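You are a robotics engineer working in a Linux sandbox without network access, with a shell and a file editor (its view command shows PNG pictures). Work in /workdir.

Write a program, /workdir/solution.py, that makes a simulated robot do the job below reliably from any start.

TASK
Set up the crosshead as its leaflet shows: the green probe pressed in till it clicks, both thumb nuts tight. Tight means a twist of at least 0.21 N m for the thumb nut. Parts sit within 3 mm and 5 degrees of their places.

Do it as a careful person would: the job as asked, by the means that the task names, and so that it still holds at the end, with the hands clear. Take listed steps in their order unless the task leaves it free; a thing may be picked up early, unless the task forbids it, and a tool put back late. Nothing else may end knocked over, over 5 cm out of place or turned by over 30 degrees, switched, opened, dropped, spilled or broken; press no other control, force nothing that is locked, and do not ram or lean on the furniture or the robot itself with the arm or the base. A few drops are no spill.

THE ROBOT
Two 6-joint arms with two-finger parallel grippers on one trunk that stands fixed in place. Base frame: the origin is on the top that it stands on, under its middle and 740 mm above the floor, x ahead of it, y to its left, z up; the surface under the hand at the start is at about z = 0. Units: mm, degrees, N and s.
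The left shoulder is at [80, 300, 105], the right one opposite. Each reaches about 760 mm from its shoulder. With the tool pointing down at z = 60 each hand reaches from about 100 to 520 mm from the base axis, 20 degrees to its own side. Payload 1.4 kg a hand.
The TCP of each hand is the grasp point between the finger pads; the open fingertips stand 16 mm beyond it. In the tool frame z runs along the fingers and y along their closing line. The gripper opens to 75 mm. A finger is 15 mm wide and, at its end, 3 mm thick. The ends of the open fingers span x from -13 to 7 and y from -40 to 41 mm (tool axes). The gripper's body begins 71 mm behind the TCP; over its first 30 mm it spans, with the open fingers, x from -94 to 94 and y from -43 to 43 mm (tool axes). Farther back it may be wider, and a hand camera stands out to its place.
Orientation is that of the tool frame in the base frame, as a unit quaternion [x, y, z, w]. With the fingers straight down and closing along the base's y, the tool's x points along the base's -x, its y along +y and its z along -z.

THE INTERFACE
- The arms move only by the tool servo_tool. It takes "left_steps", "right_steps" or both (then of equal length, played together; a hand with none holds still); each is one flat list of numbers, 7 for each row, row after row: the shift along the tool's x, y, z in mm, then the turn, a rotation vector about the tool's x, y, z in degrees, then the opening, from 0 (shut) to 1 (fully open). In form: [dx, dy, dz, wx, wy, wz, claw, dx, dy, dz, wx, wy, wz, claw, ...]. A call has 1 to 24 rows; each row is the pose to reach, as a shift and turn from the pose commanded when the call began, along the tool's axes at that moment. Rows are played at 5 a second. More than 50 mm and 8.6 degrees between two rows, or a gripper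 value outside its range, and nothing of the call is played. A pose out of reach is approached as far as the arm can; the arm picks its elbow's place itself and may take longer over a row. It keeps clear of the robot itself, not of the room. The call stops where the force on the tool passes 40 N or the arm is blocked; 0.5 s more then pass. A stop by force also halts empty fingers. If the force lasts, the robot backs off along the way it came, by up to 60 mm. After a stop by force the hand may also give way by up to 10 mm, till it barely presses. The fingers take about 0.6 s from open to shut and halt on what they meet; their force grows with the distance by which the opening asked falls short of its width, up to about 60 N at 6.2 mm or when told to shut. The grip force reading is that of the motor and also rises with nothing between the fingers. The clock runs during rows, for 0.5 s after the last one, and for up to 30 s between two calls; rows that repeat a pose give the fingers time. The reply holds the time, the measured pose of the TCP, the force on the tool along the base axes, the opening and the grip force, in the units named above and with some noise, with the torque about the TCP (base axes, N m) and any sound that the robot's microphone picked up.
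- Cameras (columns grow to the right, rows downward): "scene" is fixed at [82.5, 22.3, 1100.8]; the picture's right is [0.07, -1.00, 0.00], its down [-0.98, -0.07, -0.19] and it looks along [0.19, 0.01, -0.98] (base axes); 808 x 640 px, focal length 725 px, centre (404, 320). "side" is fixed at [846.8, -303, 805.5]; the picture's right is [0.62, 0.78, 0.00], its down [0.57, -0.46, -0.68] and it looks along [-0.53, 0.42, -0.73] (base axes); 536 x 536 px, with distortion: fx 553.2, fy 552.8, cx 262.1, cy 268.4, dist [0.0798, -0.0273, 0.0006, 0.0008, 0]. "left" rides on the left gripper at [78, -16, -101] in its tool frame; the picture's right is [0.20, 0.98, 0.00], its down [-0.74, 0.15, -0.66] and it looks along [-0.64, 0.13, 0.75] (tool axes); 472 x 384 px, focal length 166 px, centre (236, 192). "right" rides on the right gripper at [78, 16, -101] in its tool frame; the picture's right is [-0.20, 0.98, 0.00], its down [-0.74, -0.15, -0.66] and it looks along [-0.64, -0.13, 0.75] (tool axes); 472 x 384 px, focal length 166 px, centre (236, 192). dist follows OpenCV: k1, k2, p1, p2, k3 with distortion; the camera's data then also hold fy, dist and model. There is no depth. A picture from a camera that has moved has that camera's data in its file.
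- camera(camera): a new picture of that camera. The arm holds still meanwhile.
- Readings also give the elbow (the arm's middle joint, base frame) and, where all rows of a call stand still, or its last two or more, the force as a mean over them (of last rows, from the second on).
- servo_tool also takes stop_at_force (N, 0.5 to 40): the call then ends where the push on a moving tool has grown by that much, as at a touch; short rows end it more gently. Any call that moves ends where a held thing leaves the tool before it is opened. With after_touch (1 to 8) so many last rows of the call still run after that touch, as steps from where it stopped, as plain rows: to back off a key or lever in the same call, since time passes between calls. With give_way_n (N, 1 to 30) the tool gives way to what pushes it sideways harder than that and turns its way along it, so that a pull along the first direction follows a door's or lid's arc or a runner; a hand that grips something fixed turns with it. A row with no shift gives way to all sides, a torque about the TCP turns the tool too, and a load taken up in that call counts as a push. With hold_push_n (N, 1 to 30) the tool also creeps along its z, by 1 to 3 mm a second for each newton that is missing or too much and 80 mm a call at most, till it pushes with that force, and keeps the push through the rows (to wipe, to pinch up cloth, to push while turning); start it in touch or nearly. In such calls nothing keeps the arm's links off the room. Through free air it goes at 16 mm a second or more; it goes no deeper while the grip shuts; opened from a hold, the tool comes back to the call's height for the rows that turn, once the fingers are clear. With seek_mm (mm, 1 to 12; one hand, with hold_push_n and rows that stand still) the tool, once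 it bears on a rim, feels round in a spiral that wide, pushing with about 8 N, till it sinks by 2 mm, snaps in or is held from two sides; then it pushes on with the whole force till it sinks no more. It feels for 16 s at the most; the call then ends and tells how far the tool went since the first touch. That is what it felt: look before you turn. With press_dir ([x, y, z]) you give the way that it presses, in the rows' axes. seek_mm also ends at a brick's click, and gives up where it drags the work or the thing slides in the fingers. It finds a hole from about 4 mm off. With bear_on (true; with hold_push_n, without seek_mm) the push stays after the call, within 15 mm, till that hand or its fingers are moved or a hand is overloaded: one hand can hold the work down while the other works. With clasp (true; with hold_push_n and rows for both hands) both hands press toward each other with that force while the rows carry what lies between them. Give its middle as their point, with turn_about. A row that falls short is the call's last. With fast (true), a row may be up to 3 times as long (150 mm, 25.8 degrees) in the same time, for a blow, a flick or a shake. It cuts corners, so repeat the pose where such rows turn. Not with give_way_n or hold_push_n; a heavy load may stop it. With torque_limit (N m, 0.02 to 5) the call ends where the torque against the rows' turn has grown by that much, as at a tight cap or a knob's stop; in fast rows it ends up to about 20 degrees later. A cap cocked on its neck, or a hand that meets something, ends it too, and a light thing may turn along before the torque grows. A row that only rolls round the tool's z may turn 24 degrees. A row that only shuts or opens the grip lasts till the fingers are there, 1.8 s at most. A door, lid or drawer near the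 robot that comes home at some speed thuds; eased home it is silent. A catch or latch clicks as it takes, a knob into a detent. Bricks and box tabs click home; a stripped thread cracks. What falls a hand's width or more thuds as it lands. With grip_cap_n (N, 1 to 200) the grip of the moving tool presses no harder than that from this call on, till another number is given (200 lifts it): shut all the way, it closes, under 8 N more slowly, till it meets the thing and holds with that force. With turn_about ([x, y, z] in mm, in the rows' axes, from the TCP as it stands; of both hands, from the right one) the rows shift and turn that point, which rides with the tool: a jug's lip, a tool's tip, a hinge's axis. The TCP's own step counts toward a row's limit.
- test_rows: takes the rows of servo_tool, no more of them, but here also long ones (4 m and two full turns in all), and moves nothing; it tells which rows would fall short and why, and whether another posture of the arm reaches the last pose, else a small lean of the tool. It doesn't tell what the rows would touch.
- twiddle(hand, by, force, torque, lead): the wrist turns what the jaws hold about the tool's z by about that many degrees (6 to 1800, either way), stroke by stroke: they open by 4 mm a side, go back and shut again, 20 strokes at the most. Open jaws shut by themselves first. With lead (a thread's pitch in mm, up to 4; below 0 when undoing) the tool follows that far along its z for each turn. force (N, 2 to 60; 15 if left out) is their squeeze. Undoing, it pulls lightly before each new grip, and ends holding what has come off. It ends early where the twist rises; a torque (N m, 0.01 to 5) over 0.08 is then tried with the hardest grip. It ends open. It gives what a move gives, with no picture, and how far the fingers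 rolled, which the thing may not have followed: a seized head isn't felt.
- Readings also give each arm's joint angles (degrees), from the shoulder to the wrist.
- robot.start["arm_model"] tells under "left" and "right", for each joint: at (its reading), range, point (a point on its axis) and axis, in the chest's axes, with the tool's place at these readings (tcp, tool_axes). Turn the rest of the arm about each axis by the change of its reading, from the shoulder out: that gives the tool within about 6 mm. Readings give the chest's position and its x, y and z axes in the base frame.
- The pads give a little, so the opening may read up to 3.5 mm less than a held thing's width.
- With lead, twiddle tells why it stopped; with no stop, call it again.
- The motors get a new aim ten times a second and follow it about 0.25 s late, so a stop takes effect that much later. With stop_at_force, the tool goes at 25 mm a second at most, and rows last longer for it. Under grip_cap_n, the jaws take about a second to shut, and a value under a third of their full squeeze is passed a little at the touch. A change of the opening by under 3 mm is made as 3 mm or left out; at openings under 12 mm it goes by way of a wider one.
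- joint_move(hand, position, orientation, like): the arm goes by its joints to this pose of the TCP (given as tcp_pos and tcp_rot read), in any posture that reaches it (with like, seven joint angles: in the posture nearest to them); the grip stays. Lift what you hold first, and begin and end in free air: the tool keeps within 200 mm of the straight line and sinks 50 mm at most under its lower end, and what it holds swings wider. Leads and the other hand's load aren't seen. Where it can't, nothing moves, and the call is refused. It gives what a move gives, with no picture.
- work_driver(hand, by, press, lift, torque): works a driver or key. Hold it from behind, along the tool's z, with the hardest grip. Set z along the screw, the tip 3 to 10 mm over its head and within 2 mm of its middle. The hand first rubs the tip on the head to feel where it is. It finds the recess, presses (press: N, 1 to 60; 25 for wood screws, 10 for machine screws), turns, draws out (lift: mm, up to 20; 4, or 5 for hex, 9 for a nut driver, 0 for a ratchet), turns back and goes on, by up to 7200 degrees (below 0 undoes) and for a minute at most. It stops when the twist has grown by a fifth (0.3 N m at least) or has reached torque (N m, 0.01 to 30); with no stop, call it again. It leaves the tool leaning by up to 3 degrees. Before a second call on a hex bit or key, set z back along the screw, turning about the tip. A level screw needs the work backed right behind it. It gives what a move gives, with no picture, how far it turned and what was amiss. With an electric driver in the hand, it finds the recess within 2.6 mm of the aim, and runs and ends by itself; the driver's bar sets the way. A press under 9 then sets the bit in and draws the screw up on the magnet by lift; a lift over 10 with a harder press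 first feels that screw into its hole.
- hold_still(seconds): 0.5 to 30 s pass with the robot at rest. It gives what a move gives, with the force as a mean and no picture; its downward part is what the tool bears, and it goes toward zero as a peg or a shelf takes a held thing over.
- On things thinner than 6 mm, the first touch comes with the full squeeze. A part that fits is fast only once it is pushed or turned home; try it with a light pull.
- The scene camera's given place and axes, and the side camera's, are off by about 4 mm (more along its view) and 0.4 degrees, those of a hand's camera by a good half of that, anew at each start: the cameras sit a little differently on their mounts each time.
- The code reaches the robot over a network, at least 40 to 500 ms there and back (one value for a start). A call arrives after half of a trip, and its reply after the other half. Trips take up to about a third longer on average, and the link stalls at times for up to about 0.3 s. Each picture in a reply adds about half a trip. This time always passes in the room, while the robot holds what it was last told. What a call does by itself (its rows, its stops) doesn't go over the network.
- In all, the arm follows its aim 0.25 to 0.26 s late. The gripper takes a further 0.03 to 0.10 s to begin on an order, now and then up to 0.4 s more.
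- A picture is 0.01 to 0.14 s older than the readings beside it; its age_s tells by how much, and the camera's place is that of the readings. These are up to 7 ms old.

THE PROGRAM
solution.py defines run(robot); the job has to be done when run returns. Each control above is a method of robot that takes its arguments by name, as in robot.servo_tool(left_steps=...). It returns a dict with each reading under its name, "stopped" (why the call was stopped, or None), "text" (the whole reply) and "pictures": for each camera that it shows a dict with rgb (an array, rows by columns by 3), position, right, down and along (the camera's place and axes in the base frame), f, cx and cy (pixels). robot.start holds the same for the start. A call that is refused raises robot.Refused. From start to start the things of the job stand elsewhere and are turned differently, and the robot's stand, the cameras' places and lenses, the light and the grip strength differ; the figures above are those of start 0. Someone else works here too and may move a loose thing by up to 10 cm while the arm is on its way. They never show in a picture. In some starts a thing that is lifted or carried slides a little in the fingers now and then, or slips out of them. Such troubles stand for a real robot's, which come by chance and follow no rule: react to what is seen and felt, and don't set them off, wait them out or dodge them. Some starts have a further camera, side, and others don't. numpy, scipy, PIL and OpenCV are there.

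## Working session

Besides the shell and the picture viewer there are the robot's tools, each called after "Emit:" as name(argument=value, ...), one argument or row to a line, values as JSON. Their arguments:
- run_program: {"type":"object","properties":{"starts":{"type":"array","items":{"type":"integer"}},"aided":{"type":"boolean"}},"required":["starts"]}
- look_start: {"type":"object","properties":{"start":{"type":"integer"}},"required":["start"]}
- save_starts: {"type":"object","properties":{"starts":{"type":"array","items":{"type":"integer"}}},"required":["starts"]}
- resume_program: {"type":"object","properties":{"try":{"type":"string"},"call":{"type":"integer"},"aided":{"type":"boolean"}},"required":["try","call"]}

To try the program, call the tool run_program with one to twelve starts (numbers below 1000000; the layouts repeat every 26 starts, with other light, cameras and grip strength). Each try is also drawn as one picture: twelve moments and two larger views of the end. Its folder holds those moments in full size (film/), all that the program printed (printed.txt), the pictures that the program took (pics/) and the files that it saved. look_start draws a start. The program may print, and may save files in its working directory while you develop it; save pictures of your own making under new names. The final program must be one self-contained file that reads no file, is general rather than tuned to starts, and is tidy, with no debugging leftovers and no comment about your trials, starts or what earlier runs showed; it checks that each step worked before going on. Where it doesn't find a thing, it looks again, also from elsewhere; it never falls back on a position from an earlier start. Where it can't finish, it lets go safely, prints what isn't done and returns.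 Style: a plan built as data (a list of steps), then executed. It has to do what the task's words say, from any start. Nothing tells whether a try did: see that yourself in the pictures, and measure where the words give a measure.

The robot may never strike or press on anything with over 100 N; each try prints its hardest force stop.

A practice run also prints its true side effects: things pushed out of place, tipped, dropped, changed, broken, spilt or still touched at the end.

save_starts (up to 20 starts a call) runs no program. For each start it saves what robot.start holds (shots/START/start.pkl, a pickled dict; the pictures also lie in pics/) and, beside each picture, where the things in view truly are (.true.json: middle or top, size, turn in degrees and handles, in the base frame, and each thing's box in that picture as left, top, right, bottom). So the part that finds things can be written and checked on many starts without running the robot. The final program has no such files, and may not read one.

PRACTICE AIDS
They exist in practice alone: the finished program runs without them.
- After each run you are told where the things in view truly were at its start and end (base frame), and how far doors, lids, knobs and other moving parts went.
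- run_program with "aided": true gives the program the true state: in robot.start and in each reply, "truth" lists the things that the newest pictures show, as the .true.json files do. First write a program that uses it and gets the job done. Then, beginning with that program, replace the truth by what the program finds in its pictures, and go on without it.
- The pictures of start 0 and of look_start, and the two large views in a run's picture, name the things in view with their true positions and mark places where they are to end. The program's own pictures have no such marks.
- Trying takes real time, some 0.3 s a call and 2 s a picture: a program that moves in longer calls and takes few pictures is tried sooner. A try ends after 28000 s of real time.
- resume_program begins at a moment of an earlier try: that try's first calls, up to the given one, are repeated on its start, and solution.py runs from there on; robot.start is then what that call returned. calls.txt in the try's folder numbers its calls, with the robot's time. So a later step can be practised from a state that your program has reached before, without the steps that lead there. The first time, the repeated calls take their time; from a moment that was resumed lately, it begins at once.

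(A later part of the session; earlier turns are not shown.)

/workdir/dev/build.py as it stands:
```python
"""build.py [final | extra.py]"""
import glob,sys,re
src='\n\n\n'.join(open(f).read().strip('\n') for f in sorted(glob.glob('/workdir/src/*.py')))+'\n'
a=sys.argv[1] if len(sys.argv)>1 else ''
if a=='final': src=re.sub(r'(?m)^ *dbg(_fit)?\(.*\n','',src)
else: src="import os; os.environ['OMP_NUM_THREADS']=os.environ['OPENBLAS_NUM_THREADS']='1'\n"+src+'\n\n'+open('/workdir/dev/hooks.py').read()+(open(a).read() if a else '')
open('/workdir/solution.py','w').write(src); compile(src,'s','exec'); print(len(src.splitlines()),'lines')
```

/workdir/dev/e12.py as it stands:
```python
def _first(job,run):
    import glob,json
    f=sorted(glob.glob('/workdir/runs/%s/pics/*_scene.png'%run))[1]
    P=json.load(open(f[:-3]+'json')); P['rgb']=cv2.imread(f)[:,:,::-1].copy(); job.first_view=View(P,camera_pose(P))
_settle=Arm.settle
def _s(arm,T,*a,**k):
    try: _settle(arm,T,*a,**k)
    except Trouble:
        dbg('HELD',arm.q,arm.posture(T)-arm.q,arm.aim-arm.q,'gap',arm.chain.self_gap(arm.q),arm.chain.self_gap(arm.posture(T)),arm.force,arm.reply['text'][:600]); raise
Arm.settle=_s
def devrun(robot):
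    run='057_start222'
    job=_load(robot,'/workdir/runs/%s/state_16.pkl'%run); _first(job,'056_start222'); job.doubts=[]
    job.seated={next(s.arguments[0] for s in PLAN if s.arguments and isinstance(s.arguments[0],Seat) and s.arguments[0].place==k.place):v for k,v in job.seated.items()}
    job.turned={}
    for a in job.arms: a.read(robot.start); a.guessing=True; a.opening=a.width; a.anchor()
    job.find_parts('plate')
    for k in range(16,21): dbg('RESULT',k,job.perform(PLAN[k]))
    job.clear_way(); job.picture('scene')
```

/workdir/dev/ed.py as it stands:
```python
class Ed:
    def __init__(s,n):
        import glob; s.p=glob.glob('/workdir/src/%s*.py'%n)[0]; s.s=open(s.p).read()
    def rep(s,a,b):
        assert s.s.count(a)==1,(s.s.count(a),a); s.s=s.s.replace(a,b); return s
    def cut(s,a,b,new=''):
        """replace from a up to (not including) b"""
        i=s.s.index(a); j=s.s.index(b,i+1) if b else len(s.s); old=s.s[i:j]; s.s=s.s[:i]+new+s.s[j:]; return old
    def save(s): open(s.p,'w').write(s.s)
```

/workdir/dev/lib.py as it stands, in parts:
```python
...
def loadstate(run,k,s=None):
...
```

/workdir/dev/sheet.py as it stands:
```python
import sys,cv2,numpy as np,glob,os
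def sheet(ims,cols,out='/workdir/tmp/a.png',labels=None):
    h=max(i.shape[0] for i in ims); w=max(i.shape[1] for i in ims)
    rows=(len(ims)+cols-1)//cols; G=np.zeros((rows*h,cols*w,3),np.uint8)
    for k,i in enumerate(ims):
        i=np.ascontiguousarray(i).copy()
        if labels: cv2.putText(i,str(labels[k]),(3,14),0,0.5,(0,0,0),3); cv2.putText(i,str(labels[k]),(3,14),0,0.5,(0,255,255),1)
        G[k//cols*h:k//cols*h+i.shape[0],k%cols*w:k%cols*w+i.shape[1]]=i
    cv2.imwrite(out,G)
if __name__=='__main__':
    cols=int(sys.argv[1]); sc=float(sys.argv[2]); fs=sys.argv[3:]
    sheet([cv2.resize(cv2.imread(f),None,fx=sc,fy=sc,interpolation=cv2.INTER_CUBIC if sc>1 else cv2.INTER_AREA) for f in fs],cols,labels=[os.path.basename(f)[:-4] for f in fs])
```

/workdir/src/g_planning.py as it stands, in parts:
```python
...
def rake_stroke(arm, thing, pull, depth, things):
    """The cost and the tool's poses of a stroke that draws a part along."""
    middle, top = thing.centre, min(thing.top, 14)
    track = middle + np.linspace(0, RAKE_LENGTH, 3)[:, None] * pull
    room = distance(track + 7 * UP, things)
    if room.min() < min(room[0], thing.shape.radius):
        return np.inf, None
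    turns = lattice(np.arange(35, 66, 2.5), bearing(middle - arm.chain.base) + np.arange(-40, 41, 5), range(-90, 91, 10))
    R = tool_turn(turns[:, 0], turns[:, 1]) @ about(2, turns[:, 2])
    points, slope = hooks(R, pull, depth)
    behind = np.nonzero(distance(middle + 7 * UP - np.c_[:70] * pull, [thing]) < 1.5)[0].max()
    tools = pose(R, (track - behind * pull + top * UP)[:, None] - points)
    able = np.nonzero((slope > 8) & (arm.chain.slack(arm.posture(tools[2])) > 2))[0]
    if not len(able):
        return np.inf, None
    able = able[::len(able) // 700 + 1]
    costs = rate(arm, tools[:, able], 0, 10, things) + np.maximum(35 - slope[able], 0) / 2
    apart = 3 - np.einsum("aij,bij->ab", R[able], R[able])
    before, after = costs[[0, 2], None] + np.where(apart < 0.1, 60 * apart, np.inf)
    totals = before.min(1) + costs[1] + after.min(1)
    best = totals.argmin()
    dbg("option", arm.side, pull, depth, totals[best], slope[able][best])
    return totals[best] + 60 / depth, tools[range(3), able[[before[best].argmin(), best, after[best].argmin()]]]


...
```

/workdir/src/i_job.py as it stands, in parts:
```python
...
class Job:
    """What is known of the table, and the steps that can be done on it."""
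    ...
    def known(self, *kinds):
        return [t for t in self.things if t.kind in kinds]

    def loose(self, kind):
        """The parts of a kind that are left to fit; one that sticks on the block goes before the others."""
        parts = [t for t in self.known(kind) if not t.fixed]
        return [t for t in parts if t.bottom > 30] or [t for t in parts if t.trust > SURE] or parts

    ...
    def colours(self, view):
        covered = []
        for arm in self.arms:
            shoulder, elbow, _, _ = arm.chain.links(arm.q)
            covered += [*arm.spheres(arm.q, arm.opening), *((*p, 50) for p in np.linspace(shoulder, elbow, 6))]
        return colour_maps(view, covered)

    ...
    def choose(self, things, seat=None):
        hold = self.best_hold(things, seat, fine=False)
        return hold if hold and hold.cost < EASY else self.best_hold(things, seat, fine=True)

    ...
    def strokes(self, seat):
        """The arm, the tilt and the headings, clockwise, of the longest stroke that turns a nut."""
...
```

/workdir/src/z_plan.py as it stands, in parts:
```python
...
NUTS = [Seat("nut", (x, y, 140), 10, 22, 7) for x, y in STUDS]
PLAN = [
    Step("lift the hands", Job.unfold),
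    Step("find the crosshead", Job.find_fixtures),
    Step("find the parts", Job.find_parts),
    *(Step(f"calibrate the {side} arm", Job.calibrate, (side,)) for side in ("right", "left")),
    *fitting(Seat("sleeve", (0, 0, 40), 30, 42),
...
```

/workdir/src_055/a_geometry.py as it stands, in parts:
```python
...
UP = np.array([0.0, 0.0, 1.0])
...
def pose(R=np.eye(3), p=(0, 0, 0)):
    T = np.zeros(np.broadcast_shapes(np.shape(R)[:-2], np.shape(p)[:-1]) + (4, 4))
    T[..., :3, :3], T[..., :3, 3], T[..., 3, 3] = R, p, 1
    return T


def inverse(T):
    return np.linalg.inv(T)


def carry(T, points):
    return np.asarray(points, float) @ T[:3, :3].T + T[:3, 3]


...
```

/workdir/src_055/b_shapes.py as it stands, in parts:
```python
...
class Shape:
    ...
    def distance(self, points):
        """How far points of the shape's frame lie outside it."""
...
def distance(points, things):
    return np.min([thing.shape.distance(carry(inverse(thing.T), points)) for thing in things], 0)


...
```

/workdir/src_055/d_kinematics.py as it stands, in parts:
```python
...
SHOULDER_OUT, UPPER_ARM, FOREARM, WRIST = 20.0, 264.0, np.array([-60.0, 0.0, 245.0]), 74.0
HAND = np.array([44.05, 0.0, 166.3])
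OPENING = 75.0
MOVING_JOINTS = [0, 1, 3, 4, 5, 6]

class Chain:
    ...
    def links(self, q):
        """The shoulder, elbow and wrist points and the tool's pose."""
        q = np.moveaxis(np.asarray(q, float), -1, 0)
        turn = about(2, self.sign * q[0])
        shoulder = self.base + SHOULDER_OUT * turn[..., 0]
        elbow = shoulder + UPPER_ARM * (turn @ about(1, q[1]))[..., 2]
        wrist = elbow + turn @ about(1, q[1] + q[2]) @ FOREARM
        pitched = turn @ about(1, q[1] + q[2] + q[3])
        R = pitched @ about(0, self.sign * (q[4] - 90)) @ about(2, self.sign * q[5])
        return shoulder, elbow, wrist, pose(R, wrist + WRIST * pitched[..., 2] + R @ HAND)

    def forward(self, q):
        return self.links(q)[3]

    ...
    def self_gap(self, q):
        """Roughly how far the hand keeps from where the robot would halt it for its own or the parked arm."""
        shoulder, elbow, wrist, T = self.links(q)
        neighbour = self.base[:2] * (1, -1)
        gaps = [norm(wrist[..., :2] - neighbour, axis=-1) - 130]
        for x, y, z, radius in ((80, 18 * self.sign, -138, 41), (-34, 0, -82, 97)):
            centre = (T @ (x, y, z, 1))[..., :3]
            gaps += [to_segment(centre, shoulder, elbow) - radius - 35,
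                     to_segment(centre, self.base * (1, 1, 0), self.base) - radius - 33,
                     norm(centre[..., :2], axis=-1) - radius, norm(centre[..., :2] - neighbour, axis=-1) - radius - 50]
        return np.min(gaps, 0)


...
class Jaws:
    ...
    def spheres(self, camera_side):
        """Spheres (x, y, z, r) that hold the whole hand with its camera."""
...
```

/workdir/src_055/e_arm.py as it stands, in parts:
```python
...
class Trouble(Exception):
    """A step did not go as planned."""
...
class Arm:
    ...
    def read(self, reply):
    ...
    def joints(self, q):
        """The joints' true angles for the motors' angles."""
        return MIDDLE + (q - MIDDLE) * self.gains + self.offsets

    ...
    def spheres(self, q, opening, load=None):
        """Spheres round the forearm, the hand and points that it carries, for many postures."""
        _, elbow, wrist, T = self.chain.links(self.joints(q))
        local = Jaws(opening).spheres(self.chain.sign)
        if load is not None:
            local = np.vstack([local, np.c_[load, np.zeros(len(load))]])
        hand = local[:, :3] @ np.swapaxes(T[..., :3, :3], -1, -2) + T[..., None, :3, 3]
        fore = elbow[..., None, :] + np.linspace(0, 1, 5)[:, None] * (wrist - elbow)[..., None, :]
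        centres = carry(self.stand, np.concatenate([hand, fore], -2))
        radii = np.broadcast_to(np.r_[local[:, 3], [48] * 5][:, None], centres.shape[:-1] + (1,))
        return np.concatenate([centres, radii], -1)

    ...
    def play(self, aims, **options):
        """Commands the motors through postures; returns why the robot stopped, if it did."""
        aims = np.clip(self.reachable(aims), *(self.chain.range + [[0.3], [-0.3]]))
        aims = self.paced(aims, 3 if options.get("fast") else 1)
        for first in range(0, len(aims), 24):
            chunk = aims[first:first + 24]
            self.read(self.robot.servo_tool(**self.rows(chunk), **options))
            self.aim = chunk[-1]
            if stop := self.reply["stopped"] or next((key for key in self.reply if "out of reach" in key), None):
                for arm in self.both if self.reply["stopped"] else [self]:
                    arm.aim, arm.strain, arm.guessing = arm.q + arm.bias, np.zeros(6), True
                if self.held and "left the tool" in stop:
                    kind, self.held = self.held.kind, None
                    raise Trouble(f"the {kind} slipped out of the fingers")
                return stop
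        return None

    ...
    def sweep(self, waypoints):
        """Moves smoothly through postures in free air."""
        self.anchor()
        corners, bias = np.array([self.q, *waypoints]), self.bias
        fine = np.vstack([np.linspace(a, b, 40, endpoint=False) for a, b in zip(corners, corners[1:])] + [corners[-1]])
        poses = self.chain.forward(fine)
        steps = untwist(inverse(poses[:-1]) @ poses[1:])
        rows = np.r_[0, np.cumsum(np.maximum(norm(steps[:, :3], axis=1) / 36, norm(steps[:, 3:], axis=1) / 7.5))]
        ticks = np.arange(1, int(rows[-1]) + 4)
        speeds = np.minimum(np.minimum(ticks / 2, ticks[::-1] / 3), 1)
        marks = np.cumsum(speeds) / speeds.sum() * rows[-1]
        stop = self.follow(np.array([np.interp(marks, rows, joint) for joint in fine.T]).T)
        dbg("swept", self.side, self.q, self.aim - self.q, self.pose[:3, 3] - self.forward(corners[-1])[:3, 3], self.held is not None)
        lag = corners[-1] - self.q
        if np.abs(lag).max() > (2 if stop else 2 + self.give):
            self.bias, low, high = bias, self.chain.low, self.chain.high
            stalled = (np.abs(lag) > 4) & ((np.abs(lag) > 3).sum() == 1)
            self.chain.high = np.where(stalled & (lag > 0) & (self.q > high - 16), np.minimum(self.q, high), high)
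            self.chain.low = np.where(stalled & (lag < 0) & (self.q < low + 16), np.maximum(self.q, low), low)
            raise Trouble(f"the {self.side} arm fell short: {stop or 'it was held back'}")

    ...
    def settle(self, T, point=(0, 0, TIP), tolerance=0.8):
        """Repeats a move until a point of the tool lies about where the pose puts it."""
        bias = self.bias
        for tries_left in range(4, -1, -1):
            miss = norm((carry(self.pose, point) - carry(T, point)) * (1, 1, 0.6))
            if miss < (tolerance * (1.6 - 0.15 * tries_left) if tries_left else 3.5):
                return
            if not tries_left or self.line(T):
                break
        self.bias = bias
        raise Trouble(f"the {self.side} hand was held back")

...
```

View /workdir/tmp/a.png

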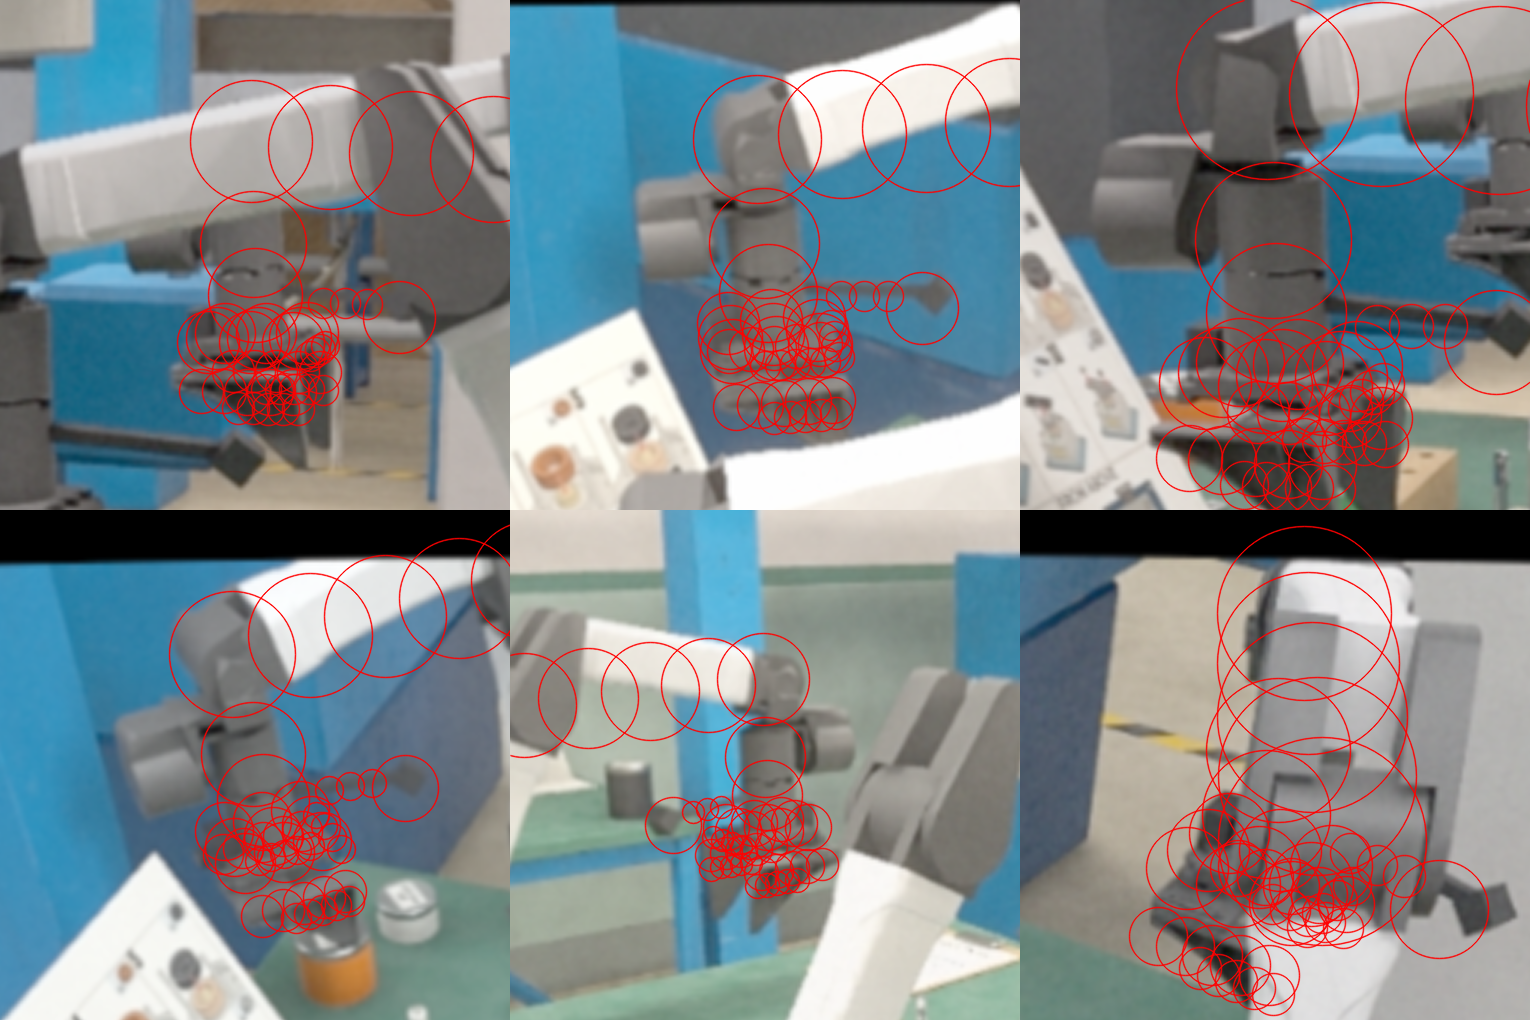

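```bash
cd /workdir; cat > /tmp/e.py <<'E'
from ed import Ed
e=Ed('d_')
e.rep('''HAND = np.array([44.05, 0.0, 166.3])
''','''HAND = np.array([44.05, 0.0, 166.3])
MOTOR = np.array([-68.0, 0.0, 71.0])  # the middle of the motor that stands out from the wrist
''')
e.rep('''"""The shoulder, elbow and wrist points and the tool's pose."""''','''"""The points of the shoulder, the elbow, the wrist and its motor, and the tool's pose."""''')
e.rep('''return shoulder, elbow, wrist, pose(R, wrist''','''return shoulder, elbow, wrist, wrist + pitched @ MOTOR, pose(R, wrist''')
e.rep('''return self.links(q)[3]''','''return self.links(q)[-1]''')
e.rep('''shoulder, elbow, wrist, T = self.links(q)''','''shoulder, elbow, wrist, _, T = self.links(q)''')
e.save()
e=Ed('e_')
e.rep('''_, elbow, wrist, T = self.chain.links(self.joints(q))''','''_, elbow, wrist, motor, T = self.chain.links(self.joints(q))''')
e.rep('''np.concatenate([hand, fore], -2))''','''np.concatenate([hand, fore, motor[..., None, :]], -2))''')
e.rep('''np.r_[local[:, 3], [48] * 5][:, None]''','''np.r_[local[:, 3], [48] * 5, 43][:, None]''')
e.rep('''            if stop := self.reply["stopped"] or next((key for key in self.reply if "out of reach" in key), None):
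''','''            hindrances = [key for key in self.reply if "out of reach" in key or "leant on" in key]
            self.failures += [self.pose for key in hindrances if "leant on" in key]
            if stop := self.reply["stopped"] or ", ".join(hindrances):
''')
e.rep('''            self.bias, low, high = bias, self.chain.low, self.chain.high
''','''            self.bias, self.guessing, low, high = bias, True, self.chain.low, self.chain.high
''')
e.rep('''        self.bias = bias
        raise Trouble(f"the {self.side} hand was held back")''','''        self.bias, self.guessing = bias, True
        raise Trouble(f"the {self.side} hand was held back")''')
e.save()
e=Ed('i_')
e.rep('''shoulder, elbow, _, _ = arm.chain.links(arm.q)''','''shoulder, elbow, *_ = arm.chain.links(arm.q)''')
e.save()
e=Ed('g_')
e.rep('''    behind = np.nonzero(distance(middle + 7 * UP - np.c_[:70] * pull, [thing]) < 1.5)[0].max()
''','''    margin = 9 if thing.shape.boxes else 1.5  # a straight edge may run askew under the fingers
    behind = np.nonzero(distance(middle + 7 * UP - np.c_[:80] * pull, [thing]) < margin)[0].max()
''')
e.save()
E
cd dev; PYTHONPATH=.:$PYTHONPATH python /tmp/e.py; cd ..; grep -n "links(" src/*.py; grep -n "guessing" src/*.py; grep -vE "swept|TRUTH|#|option|found" runs/058_start222/log.txt | cut -c1-200 | grep -A45 "hold collar" | head -80
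```

```text
src/d_kinematics.py:20:    def links(self, q):
src/d_kinematics.py:32:        return self.links(q)[-1]
src/d_kinematics.py:61:        shoulder, elbow, wrist, _, T = self.links(q)
src/e_arm.py:84:        _, elbow, wrist, motor, T = self.chain.links(self.joints(q))
src/i_job.py:87:            shoulder, elbow, *_ = arm.chain.links(arm.q)
src/e_arm.py:34:        self.aim, self.guessing = self.q, False
src/e_arm.py:138:                    arm.aim, arm.strain, arm.guessing = arm.q + arm.bias, np.zeros(6), True
src/e_arm.py:147:        if not self.guessing:
src/e_arm.py:155:            self.guessing = False
src/e_arm.py:156:        dbg("anchored", self.guessing, self.q, self.aim)
src/e_arm.py:165:        if free and not stop and not self.guessing and self.chain.slack(aims[-1]) > 0.5:
src/e_arm.py:184:            self.bias, self.guessing, low, high = bias, True, self.chain.low, self.chain.high
src/e_arm.py:219:        self.bias, self.guessing = bias, True
src/h_work.py:58:        if self.arm.guessing:
src/h_work.py:86:            if before - self.foot[2] < 0.7 or self.foot[2] < seat.rest - 8 or arm.guessing:
src/h_work.py:167:            if self.arm.guessing:
src/i_job.py:602:            if not arm.guessing:
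825 t1100 hold collar right 3.15 tilt 20 [0.19 0.   3.88] -20 25 bank -0.00
828 t1110 sighted collar [ 462.46 -419.43   -3.12] [ 461.55 -417.47   -0.01] 0.94
830 t1112 sighted collar [ 460.65 -419.47   -0.63] [ 460.04 -419.1    -0.02] 0.95
836 t1118 at grasp [ 0.82  0.69  0.78 -0.23  0.17 -0.16] [-4.6  2.5 -1.2]
837 t1119 shut 20.50 52.90 [ 0.87  0.74  0.52 -0.19  0.18 -0.18] [ 0.41  0.04 -0.07]
845 t1128 above -0.79 0.00 [-0.89 -0.98  1.99]
846 t1129 peck [-2.4   1.36 -1.57] [ 0.69 -1.16 -3.04  0.39 -0.1   0.06]
847 t1131 sank [-4.09  1.31 -8.28] [-0.96 -0.36 -1.88  0.01 -0.13 -0.01]
848 t1132 sank [ -3.77   1.84 -15.26] [-1.23 -0.7  -0.9   0.2  -0.41 -0.01]
849 t1132 stopped at [-2.73  1.02  4.02] [0.79 0.  ]
853 t1136 verified collar 0.40 48 2.08 [0.39 0.40 0.37 0.19 0.29 0.11 0.18 0.06]
855 t1138 verified collar 0.34 50 -0.87 [0.34 0.27 0.30 0.24 0.21 0.12 0.13 0.05]
857 t1140 verified collar 0.23 49 -0.22 [0.23 0.20 0.22 0.26 0.12 0.08 0.01 0.08]
859 t1142 verified collar 0.48 50 0.55 [0.48 0.45 0.34 0.24 0.24 0.19 0.15 0.12]
859 t1142 RESULT 17 None
859 t1142 STATE 18 call 859
859 t1142 hold collar right 5.78 tilt 25 [0.81 0.   4.32] 70 15 bank 0.00
861 t1146 sighted collar [559.1  -98.32  -3.03] [557.16 -99.43  -0.01] 0.84
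863 t1148 sighted collar [ 558.73 -100.14   -0.83] [ 558.28 -101.11   -0.01] 0.75
866 t1151 at grasp [ 0.05  0.73  0.61 -0.09 -0.19  0.02] [2.6 1.4 0.3]
867 t1152 shut 20.50 53.20 [-1.54 -0.16 -1.73  0.07 -0.34  0.  ] [-2.18 -0.47 -0.26]
876 t1162 above -0.97 0.00 [-1.76  0.09  2.24]
877 t1163 peck [-0.09  0.23 -1.63] [-0.06 -1.13 -1.71  0.24 -0.19  0.1 ]
878 t1164 sank [-0.71  1.25 -2.05] [ 0.13 -0.39 -4.93  0.06  0.01  0.01]
879 t1164 stopped at [ 0.66  0.65 18.  ] [0.97 0.  ]
879 t1164 slid [-2.1   1.14  0.72]
882 t1167 above -0.97 0.00 [-1.03  0.11  3.04]
883 t1169 peck [ 0.49 -1.09 -3.38] [-0.45 -0.41 -0.36  0.1  -0.11 -0.01]
884 t1170 sank [-0.72 -1.68 -8.75] [-0.96  0.64 -2.7  -0.18 -0.06 -0.07]
885 t1171 sank [  0.08  -1.42 -13.55] [-0.88 -0.99 -1.51  0.28 -0.37  0.05]
886 t1171 stopped at [-1.28  0.25  4.55] [0.97 0.  ]
890 t1175 verified collar 0.41 48 -0.36 [0.41 0.27 0.31 0.45 0.34 0.29 0.17 0.22]
892 t1177 verified collar 0.22 49 2.64 [0.20 0.22 0.20 0.31 0.18 0.14 0.17 0.18]
894 t1180 verified collar 0.46 64 19.82 [0.28 0.31 0.41 0.37 0.40 0.30 0.45 0.46]
896 t1182 verified collar 0.34 49 -0.51 [0.34 0.19 0.33 0.42 0.37 0.24 0.19 0.20]
896 t1182 TROUBLE the collar is not in its seat
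897 t1187 TROUBLE the right arm fell short: it was held back
898 t1188 TROUBLE the right arm fell short: it was held back
899 t1190 TROUBLE the right arm fell short: it was held back
900 t1191 TROUBLE the right arm fell short: it was held back
940 t1283 examined collar (0.04, [51.0, 31.0, 0.0], 0) (0.45, [38.0, -4.0, 11.0], -25)
942 t1289 examined collar (0.36, [26.0, 1.0, 0.0], 0) (0.75, [52.0, 6.0, 11.0], 44)
945 t1289 rake right 61.57 30.00 80.00 [-0.37  0.76 -0.54] [-0.65  0.2   0.73]
950 t1314 sighted collar [25.9  53.99  9.07] [27.05 50.21 11.06] 0.49
951 t1316 KEY servo_tool right hand out of reach, approached as far as the arm can row 5 (row 5: the arm would meet the robot's body; short by 4.0 mm and 0.0 degrees)
951 t1316 TROUBLE the right arm fell short: right hand out of reach, approached as far as the arm can
954 t1320 anchored False [ 74.7  -13.7  144.22  -2.6   56.79  36.45] [ 74.78 -13.49 144.06  -2.36  56.65  36.15]
989 t1407 examined collar (0.13, [57.0, 24.0, 0.0], 0) (0.25, [64.0, 13.0, 11.0], 160)
991 t1413 examined collar (0.32, [22.0, -0.0, 0.0], 0) (0.67, [64.0, 17.0, 11.0], -137)
991 t1413 hold collar left 23.16 tilt -120 [-6.    0.    3.24] 43 bank 0.00
994 t1422 TROUBLE the collar is not where it was seen
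1035 t1519 examined collar (0.4, [356.0, 199.0, 0.0], 0) (0.55, [365.0, 208.0, 11.0], -84)
1037 t1521 examined collar (0.36, [371.0, 189.0, 0.0], 0) (0.79, [370.0, 187.0, 11.0], -135)
1037 t1521 hold collar left 11.28 tilt 65 [6.5  0.   6.98] -135 -45 bank 0.00
1039 t1526 sighted collar [392.92 164.11   9.47] [390.25 165.96  11.01] 0.58
1041 t1528 sighted collar [398.24 165.93  10.85] [397.66 166.49  11.  ] 0.60
1048 t1537 HELD [ 41.51  20.86 111.17  44.68 113.31 -92.93] [-0.64  1.09  0.29 -0.91 -0.91 -0.16] [-1.9   3.29  1.69 -3.11 -2.87 -0.54] gap 181.83 183.25 [-7.6 -3.9 14.5] clock: 1536.6
left_tcp_pos: [392.8, 147.3, 23.4]
left_tcp_rot: [0.9, 0.384, 0.194, -0.062]
left_contact_force: [-7.6, -3.9, 14.5]
left_wrist_torque: [0.21, 0.04, 0.13]
left_width: 38.1
left_finger_force: 0.2
left_joint angles: [41.5, 20.9, 0.0, 111.2, 44.7, 113.3, -92.9]
left_elbow: [145.1, 224.0, 352.1]
right_tcp_pos: [223.1, -297.0, 808.8]
right_tcp_rot: [-0.002, 0.106, 0.0, 0.994]
right_contact_force: [-1.2, 0.5, -1.1]
right_wrist_torque: [0.03, 0.01, 0.0]
right_width: 33.6
right_finger_force: 0.1
right_joint angles: [1.5, -15.0, 0.0, 56.5, -29.4, 90.1, -1.5]
right_elbow: [12.0, -301.3, 359
1048 t1537 TROUBLE the left hand was held back
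1080 t1620 examined collar (0.42, [357.0, 201.0, 0.0], 0) (0.65, [357.0, 208.0, 11.0], -69)
1082 t1623 examined collar (0.4, [380.0, 176.0, 0.0], 0) (0.78, [378.0, 182.0, 11.0], -135)
1082 t1623 hold collar right 15.56 tilt -45 [-5.3  0.   7.3] 45 -105 bank 0.00
1087 t1638 sighted collar [407.91 195.32  16.2 ] [415.96 197.88  11.07] 0.48
1092 t1646 HELD [55.79 43.52 70.67 20.66 96.97 10.19] [ 0.11  0.46 -0.2  -1.42 -0.15 -0.3 ] [-0.29  2.66  0.91 -0.5  -0.66  0.1 ] gap 203.73 203.18 [-4.6 -4.9  4. ] clock: 1645.7
left_tcp_pos: [222.0, 300.9, 807.8]
```

```bash
cd /workdir; cat > dev/t71.py <<'E'
exec(open('/workdir/dev/lib.py').read())
from multiprocessing import Pool
OLD=[s for s in PLAN if s.action is not Job.check]
def one(run):
    out=[]; G=globals()
    for k in (5,6,7,8,9,10,11,12,13,14,16,17,18,19,21):
        try: job=loadstate(run,k)
        except Exception as e: continue
        seat=OLD[k].arguments[0]; c=[]
        for m in ((0,0,40.),(-68.,0,71)):
            G['MOTOR']=np.array(m); things=job.loose(seat.kind)
            h=things and job.choose(things,seat); 
            r=things and (None if h and h.cost<21 else job.choose(things))
            c.append((round(h.cost,1) if h else None,round(r.cost,1) if r else None))
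        if c[0]!=c[1]: out.append((run,k,seat.kind,c))
    job=loadstate(run,23); job.seated={n:[v for k,v in job.seated.items() if k.place==n.place][0] for n in NUTS}
    for n in NUTS:
        c=[]
        for m in ((0,0,40.),(-68.,0,71)):
            G['MOTOR']=np.array(m); s=job.strokes(n); c.append((s[0].side,s[1],round(s[2]-s[3])))
        if c[0]!=c[1]: out.append((run,'strokes',c))
    return out
if __name__=='__main__':
    runs=[os.path.basename(r) for r in sorted(glob.glob('/workdir/runs/050_*')+glob.glob('/workdir/runs/049_*')+glob.glob('/workdir/runs/045_*'))]
    print(len(runs))
    with Pool(2) as p:
        for o in p.imap(one,runs):
            for r in o: print(*r,flush=True)
E
time OMP_NUM_THREADS=1 timeout 560 python dev/t71.py 2>&1 | sed 's/np.float64//g' | tail -60
```

```text
30
multiprocessing.pool.RemoteTraceback: 
"""
Traceback (most recent call last):
  File "/workdir/dev/t71.py", line 16, in one
    job=loadstate(run,23); job.seated={n:[v for k,v in job.seated.items() if k.place==n.place][0] for n in NUTS}
  File "<string>", line 34, in loadstate
FileNotFoundError: [Errno 2] No such file or directory: '/workdir/runs/045_start180/state_23.pkl'
"""

The above exception was the direct cause of the following exception:

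Traceback (most recent call last):
  File "/workdir/dev/t71.py", line 27, in <module>
    for o in p.imap(one,runs):
             ~~~~~~^^^^^^^^^^
FileNotFoundError: [Errno 2] No such file or directory: '/workdir/runs/045_start180/state_23.pkl'
real	1m35.078s
user	3m3.005s
sys	0m2.549s
```

```bash
cd /workdir; sed -i "s/^    job=loadstate(run,23);/    if not os.path.exists(f'\/workdir\/runs\/{run}\/state_23.pkl'): return out\n    job=loadstate(run,23);/; s/+glob.glob('\/workdir\/runs\/045_\*')/+glob.glob('\/workdir\/runs\/057_*')/" dev/t71.py; time OMP_NUM_THREADS=1 timeout 560 python dev/t71.py 2>&1 | sed 's/np.float64//g' | tail -40
cat > /tmp/t.py <<'E'
exec(open('/workdir/dev/lib.py').read())
job=loadstate('057_start222',16); arm=job.arms[1]
for q in ([18.57,3.65,127.97,70.78,95.34,-13.09],[18.82,3.02,130.22,66.98,95.59,-13.51],[20.51,3.07,130.45,67.02,95.58,-13.8]):
    S=arm.spheres(np.array(q),58)[-1:]
    print([(t.kind,round(float((t.shape.distance(carry(inverse(t.T),S[:,:3]))-S[:,3]).min()),1)) for t in job.known('die','block','carrier')])
E
python /tmp/t.py
```

```text
20
057_start222 16 plate [(None, (23.8)), (None, (25.0))]
[('block', -4.0), ('carrier', 3.5), ('die', -8.5)]
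[('block', -1.6), ('carrier', -1.2), ('die', -11.6)]
[('block', 1.6), ('carrier', -2.7), ('die', -14.9)]
real	2m16.994s
user	4m18.867s
sys	0m3.951s
```

```bash
cd /workdir; sed -i "s/    for k in range(16,21): dbg('RESULT',k,job.perform(PLAN\[k\]))/    for k in range(16,21):\n        r=job.perform(PLAN[k]); dbg('RESULT',k,r)\n        if r: break/; s/,arm.reply\['text'\]\[:600\]//" dev/e12.py; python dev/build.py dev/e12.py
```

```text
2335 lines
```

Emit:
resume_program(
  try="056_start222",
  call=450,
  aided=true,
)

```text
start 222: the program ran to its end; ended at 844 s after 305 calls; force stops 0; side effects: none; picture: runs/059_start222/film.png
truly, at the start (base frame, mm): flow sleeve middle [295.0, -17.0, 20.0], turned 119.0 degrees; brass guider middle [432.0, -279.0, 22.0], turned 151.0 degrees; melt ring middle [415.0, -56.0, 8.0], turned 131.0 degrees; die carrier middle [175.0, -89.0, 11.0], turned 118.0 degrees; nosed die middle [275.0, 85.0, 13.0], turned -7.0 degrees; clamp plate middle [188.0, -228.0, 5.0], turned -141.0 degrees; thrust collar middle [462.0, -423.0, 5.0], turned 121.0 degrees; thrust collar middle [559.0, -103.0, 5.0], turned 36.0 degrees; cartridge heater middle [482.0, -263.0, 29.0], turned 32.0 degrees; cartridge heater middle [350.0, -311.0, 29.0], turned -4.0 degrees; cartridge heater middle [567.0, -364.0, 29.0], turned 95.0 degrees; cartridge heater middle [765.0, -161.0, 29.0], turned 108.0 degrees; thumb nut middle [463.0, -107.0, 7.0], turned 41.0 degrees; thumb nut middle [616.0, -143.0, 7.0], turned -91.0 degrees; heat probe middle [548.0, -166.0, 45.0], turned -45.0 degrees; tooling clipboard middle [244.0, 392.0, 6.0], turned -38.0 degrees
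truly, at the end (base frame, mm): flow sleeve middle [353.0, -177.0, 60.0], turned 23.0 degrees; melt ring middle [353.0, -177.0, 88.0], turned 6.0 degrees; die carrier middle [352.0, -177.0, 101.0], turned 33.0 degrees; nosed die middle [352.0, -177.0, 117.0], turned -83.0 degrees; clamp plate middle [353.0, -177.0, 126.0], turned 135.0 degrees; thrust collar middle [383.0, -207.0, 136.0], turned -18.0 degrees; cartridge heater middle [411.0, -177.0, 61.0], turned 57.0 degrees; cartridge heater middle [354.0, -121.0, 61.0], turned 61.0 degrees; cartridge heater middle [297.0, -177.0, 61.0], turned 140.0 degrees; cartridge heater middle [354.0, -233.0, 61.0], turned -107.0 degrees; thumb nut middle [324.0, -147.0, 154.0], turned 66.0 degrees; thumb nut middle [616.0, -143.0, 7.0], turned -91.0 degrees; heat probe middle [324.0, -207.0, 69.0], turned -10.0 degrees
```

```bash
cd /workdir; grep -vE "swept|#|option|found" runs/059_start222/log.txt | cut -c1-200 | head -130
```

```text
340 t555 anchored False [-75.22 -33.59  86.21  82.11  90.29  -0.3 ] [-75.09 -33.55  85.92  82.19  90.2   -0.52]
341 t556 anchored False [-75.08 -34.45  87.44  81.01  90.45   0.9 ] [-75.24 -34.59  87.26  80.98  90.28   0.71]
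342 t556 TRUTH flow sleeve [ 353. -177.   60.] 0
342 t556 TRUTH melt ring [ 353. -177.   88.] 0
342 t556 TRUTH die carrier [ 352. -177.  101.] 0
342 t556 TRUTH nosed die [ 352. -177.  117.] 0
342 t556 TRUTH clamp plate [ 195. -277.    5.] 0
342 t556 TRUTH thrust collar [ 462. -423.    5.] 0
342 t556 TRUTH thrust collar [ 559. -103.    5.] 0
342 t556 TRUTH cartridge heater [ 411. -177.   61.] 0
342 t556 TRUTH cartridge heater [ 354. -121.   61.] 0
342 t556 TRUTH cartridge heater [ 297. -177.   61.] 0
342 t556 TRUTH cartridge heater [ 354. -233.   61.] 0
342 t556 TRUTH thumb nut [ 463. -107.    7.] 0
342 t556 TRUTH thumb nut [ 616. -143.    7.] 0
342 t556 TRUTH heat probe [ 324. -207.   69.] 1
342 t556 TRUTH tooling clipboard [244. 392.   6.] 0
342 t556 STATE 16 call 342
396 t556 rake left 17.23 -30.00 -30.00 [-0.16 -0.75 -0.64] [ 0.73  0.35 -0.59]
400 t586 sighted plate [ 192.45 -277.03   -0.05] [ 192.42 -276.87    0.02] 0.85
402 t588 sighted plate [ 193.07 -279.42   -0.87] [ 192.61 -277.84   -0.03] 0.91
405 t594 dragged [-0.44 -0.13  1.6 ]
406 t597 dragged [-8.79  3.14  3.75]
407 t601 dragged [-2.13  0.05 -2.66]
471 t616 rake left 16.98 -30.00 -30.00 [-0.1  -0.79 -0.61] [ 0.69  0.39 -0.61]
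475 t646 sighted plate [ 193.3  -278.88   -2.37] [ 191.24 -275.62   -0.06] 0.76
477 t648 sighted plate [ 192.76 -279.92   -1.02] [ 192.11 -277.63   -0.03] 0.91
481 t656 dragged [ 1.93 -0.78 -0.3 ]
482 t658 dragged [-7.11  1.54  2.9 ]
483 t662 dragged [-0.33 -0.23 -3.24]
489 t677 TRUTH clamp plate [ 196. -280.    5.] 0
497 t677 hold plate right 19.65 tilt -7 [18.84  0.    2.98] 38 bank 0.00
500 t688 sighted plate [ 192.22 -278.14   -0.98] [ 192.28 -278.28   -0.04] 0.96
502 t690 sighted plate [ 193.29 -278.28   -0.42] [ 193.19 -278.24   -0.06] 0.88
505 t694 at grasp [ 0.17  0.17  0.17 -0.03  0.06 -0.09] [ 0.9 -1.8 -1. ]
506 t695 shut 41.60 52.80 [-0.55  0.49  0.59 -0.03 -0.03 -0.25] [-0.62 -0.97  0.45]
508 t696 TRUTH clamp plate [ 201. -275.   21.] 1
509 t696 set down [190.   0.   0.] 0.00 [7.35]
512 t702 TRUTH clamp plate [198.  -7.  26.] 1
512 t702 TRUTH crosshead leaflet [569. 115. 133.] 0
522 t712 hold plate right 7.35 tilt 15 [-0.32  0.    3.42] 0 -45 bank 0.00
524 t714 TRUTH clamp plate [192.  -1.   5.] 0
524 t714 sighted plate [190.1    1.04  -0.79] [189.74   1.32  -0.03] 0.94
526 t716 sighted plate [191.05   0.66  -1.26] [190.51   0.86  -0.17] 0.91
530 t720 at grasp [-0.19 -0.55  1.15  0.26  0.02  0.11] [-0.2 -0.2 -0.2]
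531 t721 shut 41.60 52.90 [-0.38 -0.85  1.11  0.17  0.02  0.06] [-0.55 -0.04  0.67]
533 t723 TRUTH clamp plate [192.  -6.  19.] 1
536 t728 TRUTH clamp plate [ 352. -176.  164.] 1
538 t729 TRUTH clamp plate [ 353. -178.  158.] 1
541 t732 above -0.60 0.00 [-1.23 -0.17  2.08]
542 t734 peck [-0.95 -0.07  0.99] [-0.4  -1.32 -4.01  0.31 -0.32  0.13]
543 t735 sank [-1.56  0.06  0.78] [ 0.21 -0.19 -4.8   0.02  0.04  0.01]
544 t735 TRUTH clamp plate [ 351. -175.  156.] 2
544 t735 stopped at [-0.25 -0.13 29.91] [ 0.12 -0.03]
544 t735 slid [-0.13 -0.21  0.71]
548 t739 above -0.12 0.03 [-0.02 -0.61  2.7 ]
549 t740 peck [-0.83  0.95  0.72] [-2.46 -2.12 -5.06  0.56 -0.9   0.19]
550 t741 sank [-0.81  0.68  0.42] [ 0.62  0.38 -4.23 -0.1   0.2  -0.02]
551 t741 stopped at [-0.92  1.04 29.78] [-0.23  0.36]
551 t741 slid [-0.92  1.04  0.74]
554 t744 above 1.53 -0.36 [ 1.96 -0.15  1.48]
555 t745 peck [ 2.13  0.23 -2.93] [ 0.06 -1.02 -0.45  0.24 -0.    0.09]
556 t747 sank [  0.82  -0.23 -10.23] [ 0.12 -0.13 -0.81 -0.    0.14 -0.02]
557 t748 sank [  0.89   0.5  -28.1 ] [-0.63 -1.53 -2.    0.38 -0.28  0.12]
558 t750 sank [  0.96   0.14 -28.49] [ 0.31  0.41 -4.47 -0.1   0.11 -0.02]
559 t750 TRUTH clamp plate [ 353. -176.  127.] 2
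559 t750 stopped at [-0.29  0.25  0.61] [-0.23  0.36]
563 t754 verified plate 0.89 107 0.44 [0.84 0.89 0.41 0.41 0.41 0.16 0.19 0.16 0.12 0.10 0.10]
563 t754 RESULT 16 None
563 t754 STATE 17 call 563
563 t754 hold collar right 3.15 tilt 20 [0.19 0.   3.88] -20 25 bank -0.00
565 t758 sighted collar [ 462.14 -420.87   -2.81] [ 461.3  -419.15   -0.02] 0.94
567 t760 sighted collar [ 461.69 -419.77   -0.95] [ 460.82 -419.27   -0.02] 1.00
570 t763 at grasp [-0.19 -0.53 -1.31 -0.02 -0.17 -0.05] [-0.4  0.3  0.3]
571 t764 shut 20.50 53.30 [-0.03 -0.07 -0.73 -0.02 -0.12 -0.11] [-1.43  0.6   0.27]
573 t765 TRUTH thrust collar [ 461. -423.   21.] 1
575 t769 TRUTH thrust collar [ 325. -146.  163.] 0
577 t771 TRUTH thrust collar [ 326. -147.  158.] 1
578 t772 above -0.79 0.00 [-0.72 -0.49  1.68]
579 t773 peck [-1.76  0.44 -3.97] [-0.05  0.   -0.59  0.01 -0.1  -0.03]
580 t774 sank [ -1.4    0.65 -11.91] [-1.07  0.23 -0.55 -0.04 -0.32 -0.09]
581 t774 TRUTH thrust collar [ 324. -148.  140.] 1
581 t774 stopped at [-1.48  0.47  7.04] [0.79 0.  ]
585 t779 TRUTH thrust collar [ 324. -148.  136.] 0
585 t779 verified collar 0.88 48 0.60 [0.88 0.87 0.48 0.29 0.30 0.17 0.17 0.12]
585 t779 RESULT 17 None
585 t779 STATE 18 call 585
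585 t779 hold collar right 5.79 tilt 25 [0.81 0.   4.32] 70 15 bank 0.00
587 t782 TRUTH copper paste tin [ 923. -202.   30.] 0
587 t782 sighted collar [ 559.98 -100.33   -2.3 ] [ 558.42 -101.12   -0.02] 0.95
589 t784 sighted collar [ 558.12 -100.52   -0.67] [ 557.82 -101.33   -0.01] 0.69
594 t789 at grasp [ 0.52  0.88  0.71 -0.23 -0.08  0.16] [-1.9 -0.4  0.3]
595 t790 shut 20.20 52.80 [ 0.29  0.73  0.6  -0.13 -0.12  0.04] [3.94 0.91 1.54]
597 t791 TRUTH thrust collar [ 557. -104.   25.] 1
599 t794 TRUTH thrust collar [ 385. -207.  164.] 1
601 t796 TRUTH thrust collar [ 385. -207.  158.] 1
602 t797 above -0.97 0.00 [-0.35  0.1   1.46]
603 t799 peck [-2.04  0.76 -2.55] [ 0.46 -0.69 -1.19  0.16 -0.05  0.04]
604 t800 sank [ -2.79   0.22 -10.67] [-1.46  0.01 -1.44 -0.06 -0.08 -0.04]
605 t801 sank [ -2.47   1.19 -15.23] [-0.34 -0.13  0.09  0.   -0.08 -0.05]
606 t801 TRUTH thrust collar [ 383. -207.  138.] 1
606 t801 stopped at [-1.77 -0.64  4.46] [0.97 0.  ]
610 t805 verified collar 0.90 48 0.27 [0.90 0.58 0.42 0.30 0.34 0.31 0.24 0.36]
610 t805 RESULT 18 None
610 t805 STATE 19 call 610
611 t805 verified collar 0.71 49 1.39 [0.67 0.71 0.14 0.27 0.24 0.10 0.20 0.08]
611 t805 RESULT 19 None
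611 t805 STATE 20 call 611
611 t805 hold nut right 10.74 tilt 10 [-0.69  0.    6.46] 0 25 bank -0.00
613 t808 sighted nut [ 461.3  -103.29   -0.61] [ 460.92 -103.18   -0.01] 1.00
615 t811 sighted nut [ 462.92 -104.81   -1.45] [ 461.58 -104.73   -0.01] 0.96
619 t815 at grasp [-0.56 -0.66 -0.32  0.    0.07 -0.15] [-2.2 -0.8 -0.8]
620 t816 shut 28.80 53.40 [-0.67 -0.26 -0.37 -0.26  0.11 -0.1 ] [-0.88  0.05  0.37]
622 t817 TRUTH thumb nut [ 463. -107.   26.] 0
625 t821 TRUTH thumb nut [ 325. -147.  168.] 0
627 t823 TRUTH thumb nut [ 326. -147.  160.] 0
629 t825 above -0.40 4.20 [-0.86  4.5   3.68]
630 t827 peck [-1.21  4.48  1.65] [-0.89  0.07 -4.49  0.07 -0.38  0.  ]
631 t828 sank [-1.37  4.56  1.45] [ 0.57  0.2  -4.37 -0.07  0.17  0.01]
632 t828 TRUTH thumb nut [ 322. -144.  157.] 1
632 t828 stopped at [-1.32  4.44 11.82] [-0.15  0.11]
632 t828 slid [-0.1   4.29  0.69]
635 t831 above 0.15 -0.11 [ 0.6  -0.76  3.03]
636 t832 peck [ 0.48  0.65 -1.08] [-0.22 -0.1  -1.55  0.02 -0.1   0.02]
637 t834 sank [ 0.36  0.87 -1.57] [ 1.36  0.66 -3.38 -0.23  0.42  0.  ]
638 t834 TRUTH thumb nut [ 324. -147.  154.] 0
638 t834 stopped at [1.03 0.55 7.12] [-0.15  0.11]
642 t838 verified nut 0.97 59 1.26 [0.45 0.95 0.95 0.97]
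642 t838 RESULT 20 None
644 t844 END real 310
```

```bash
cd /workdir; cp -r src src_059; python dev/build.py final; python dev/lint.py; python dev/build.py
```

```text
2210 lines
unused arg edges eye
long [(1203, 126)]
dbg 0
2314 lines
```

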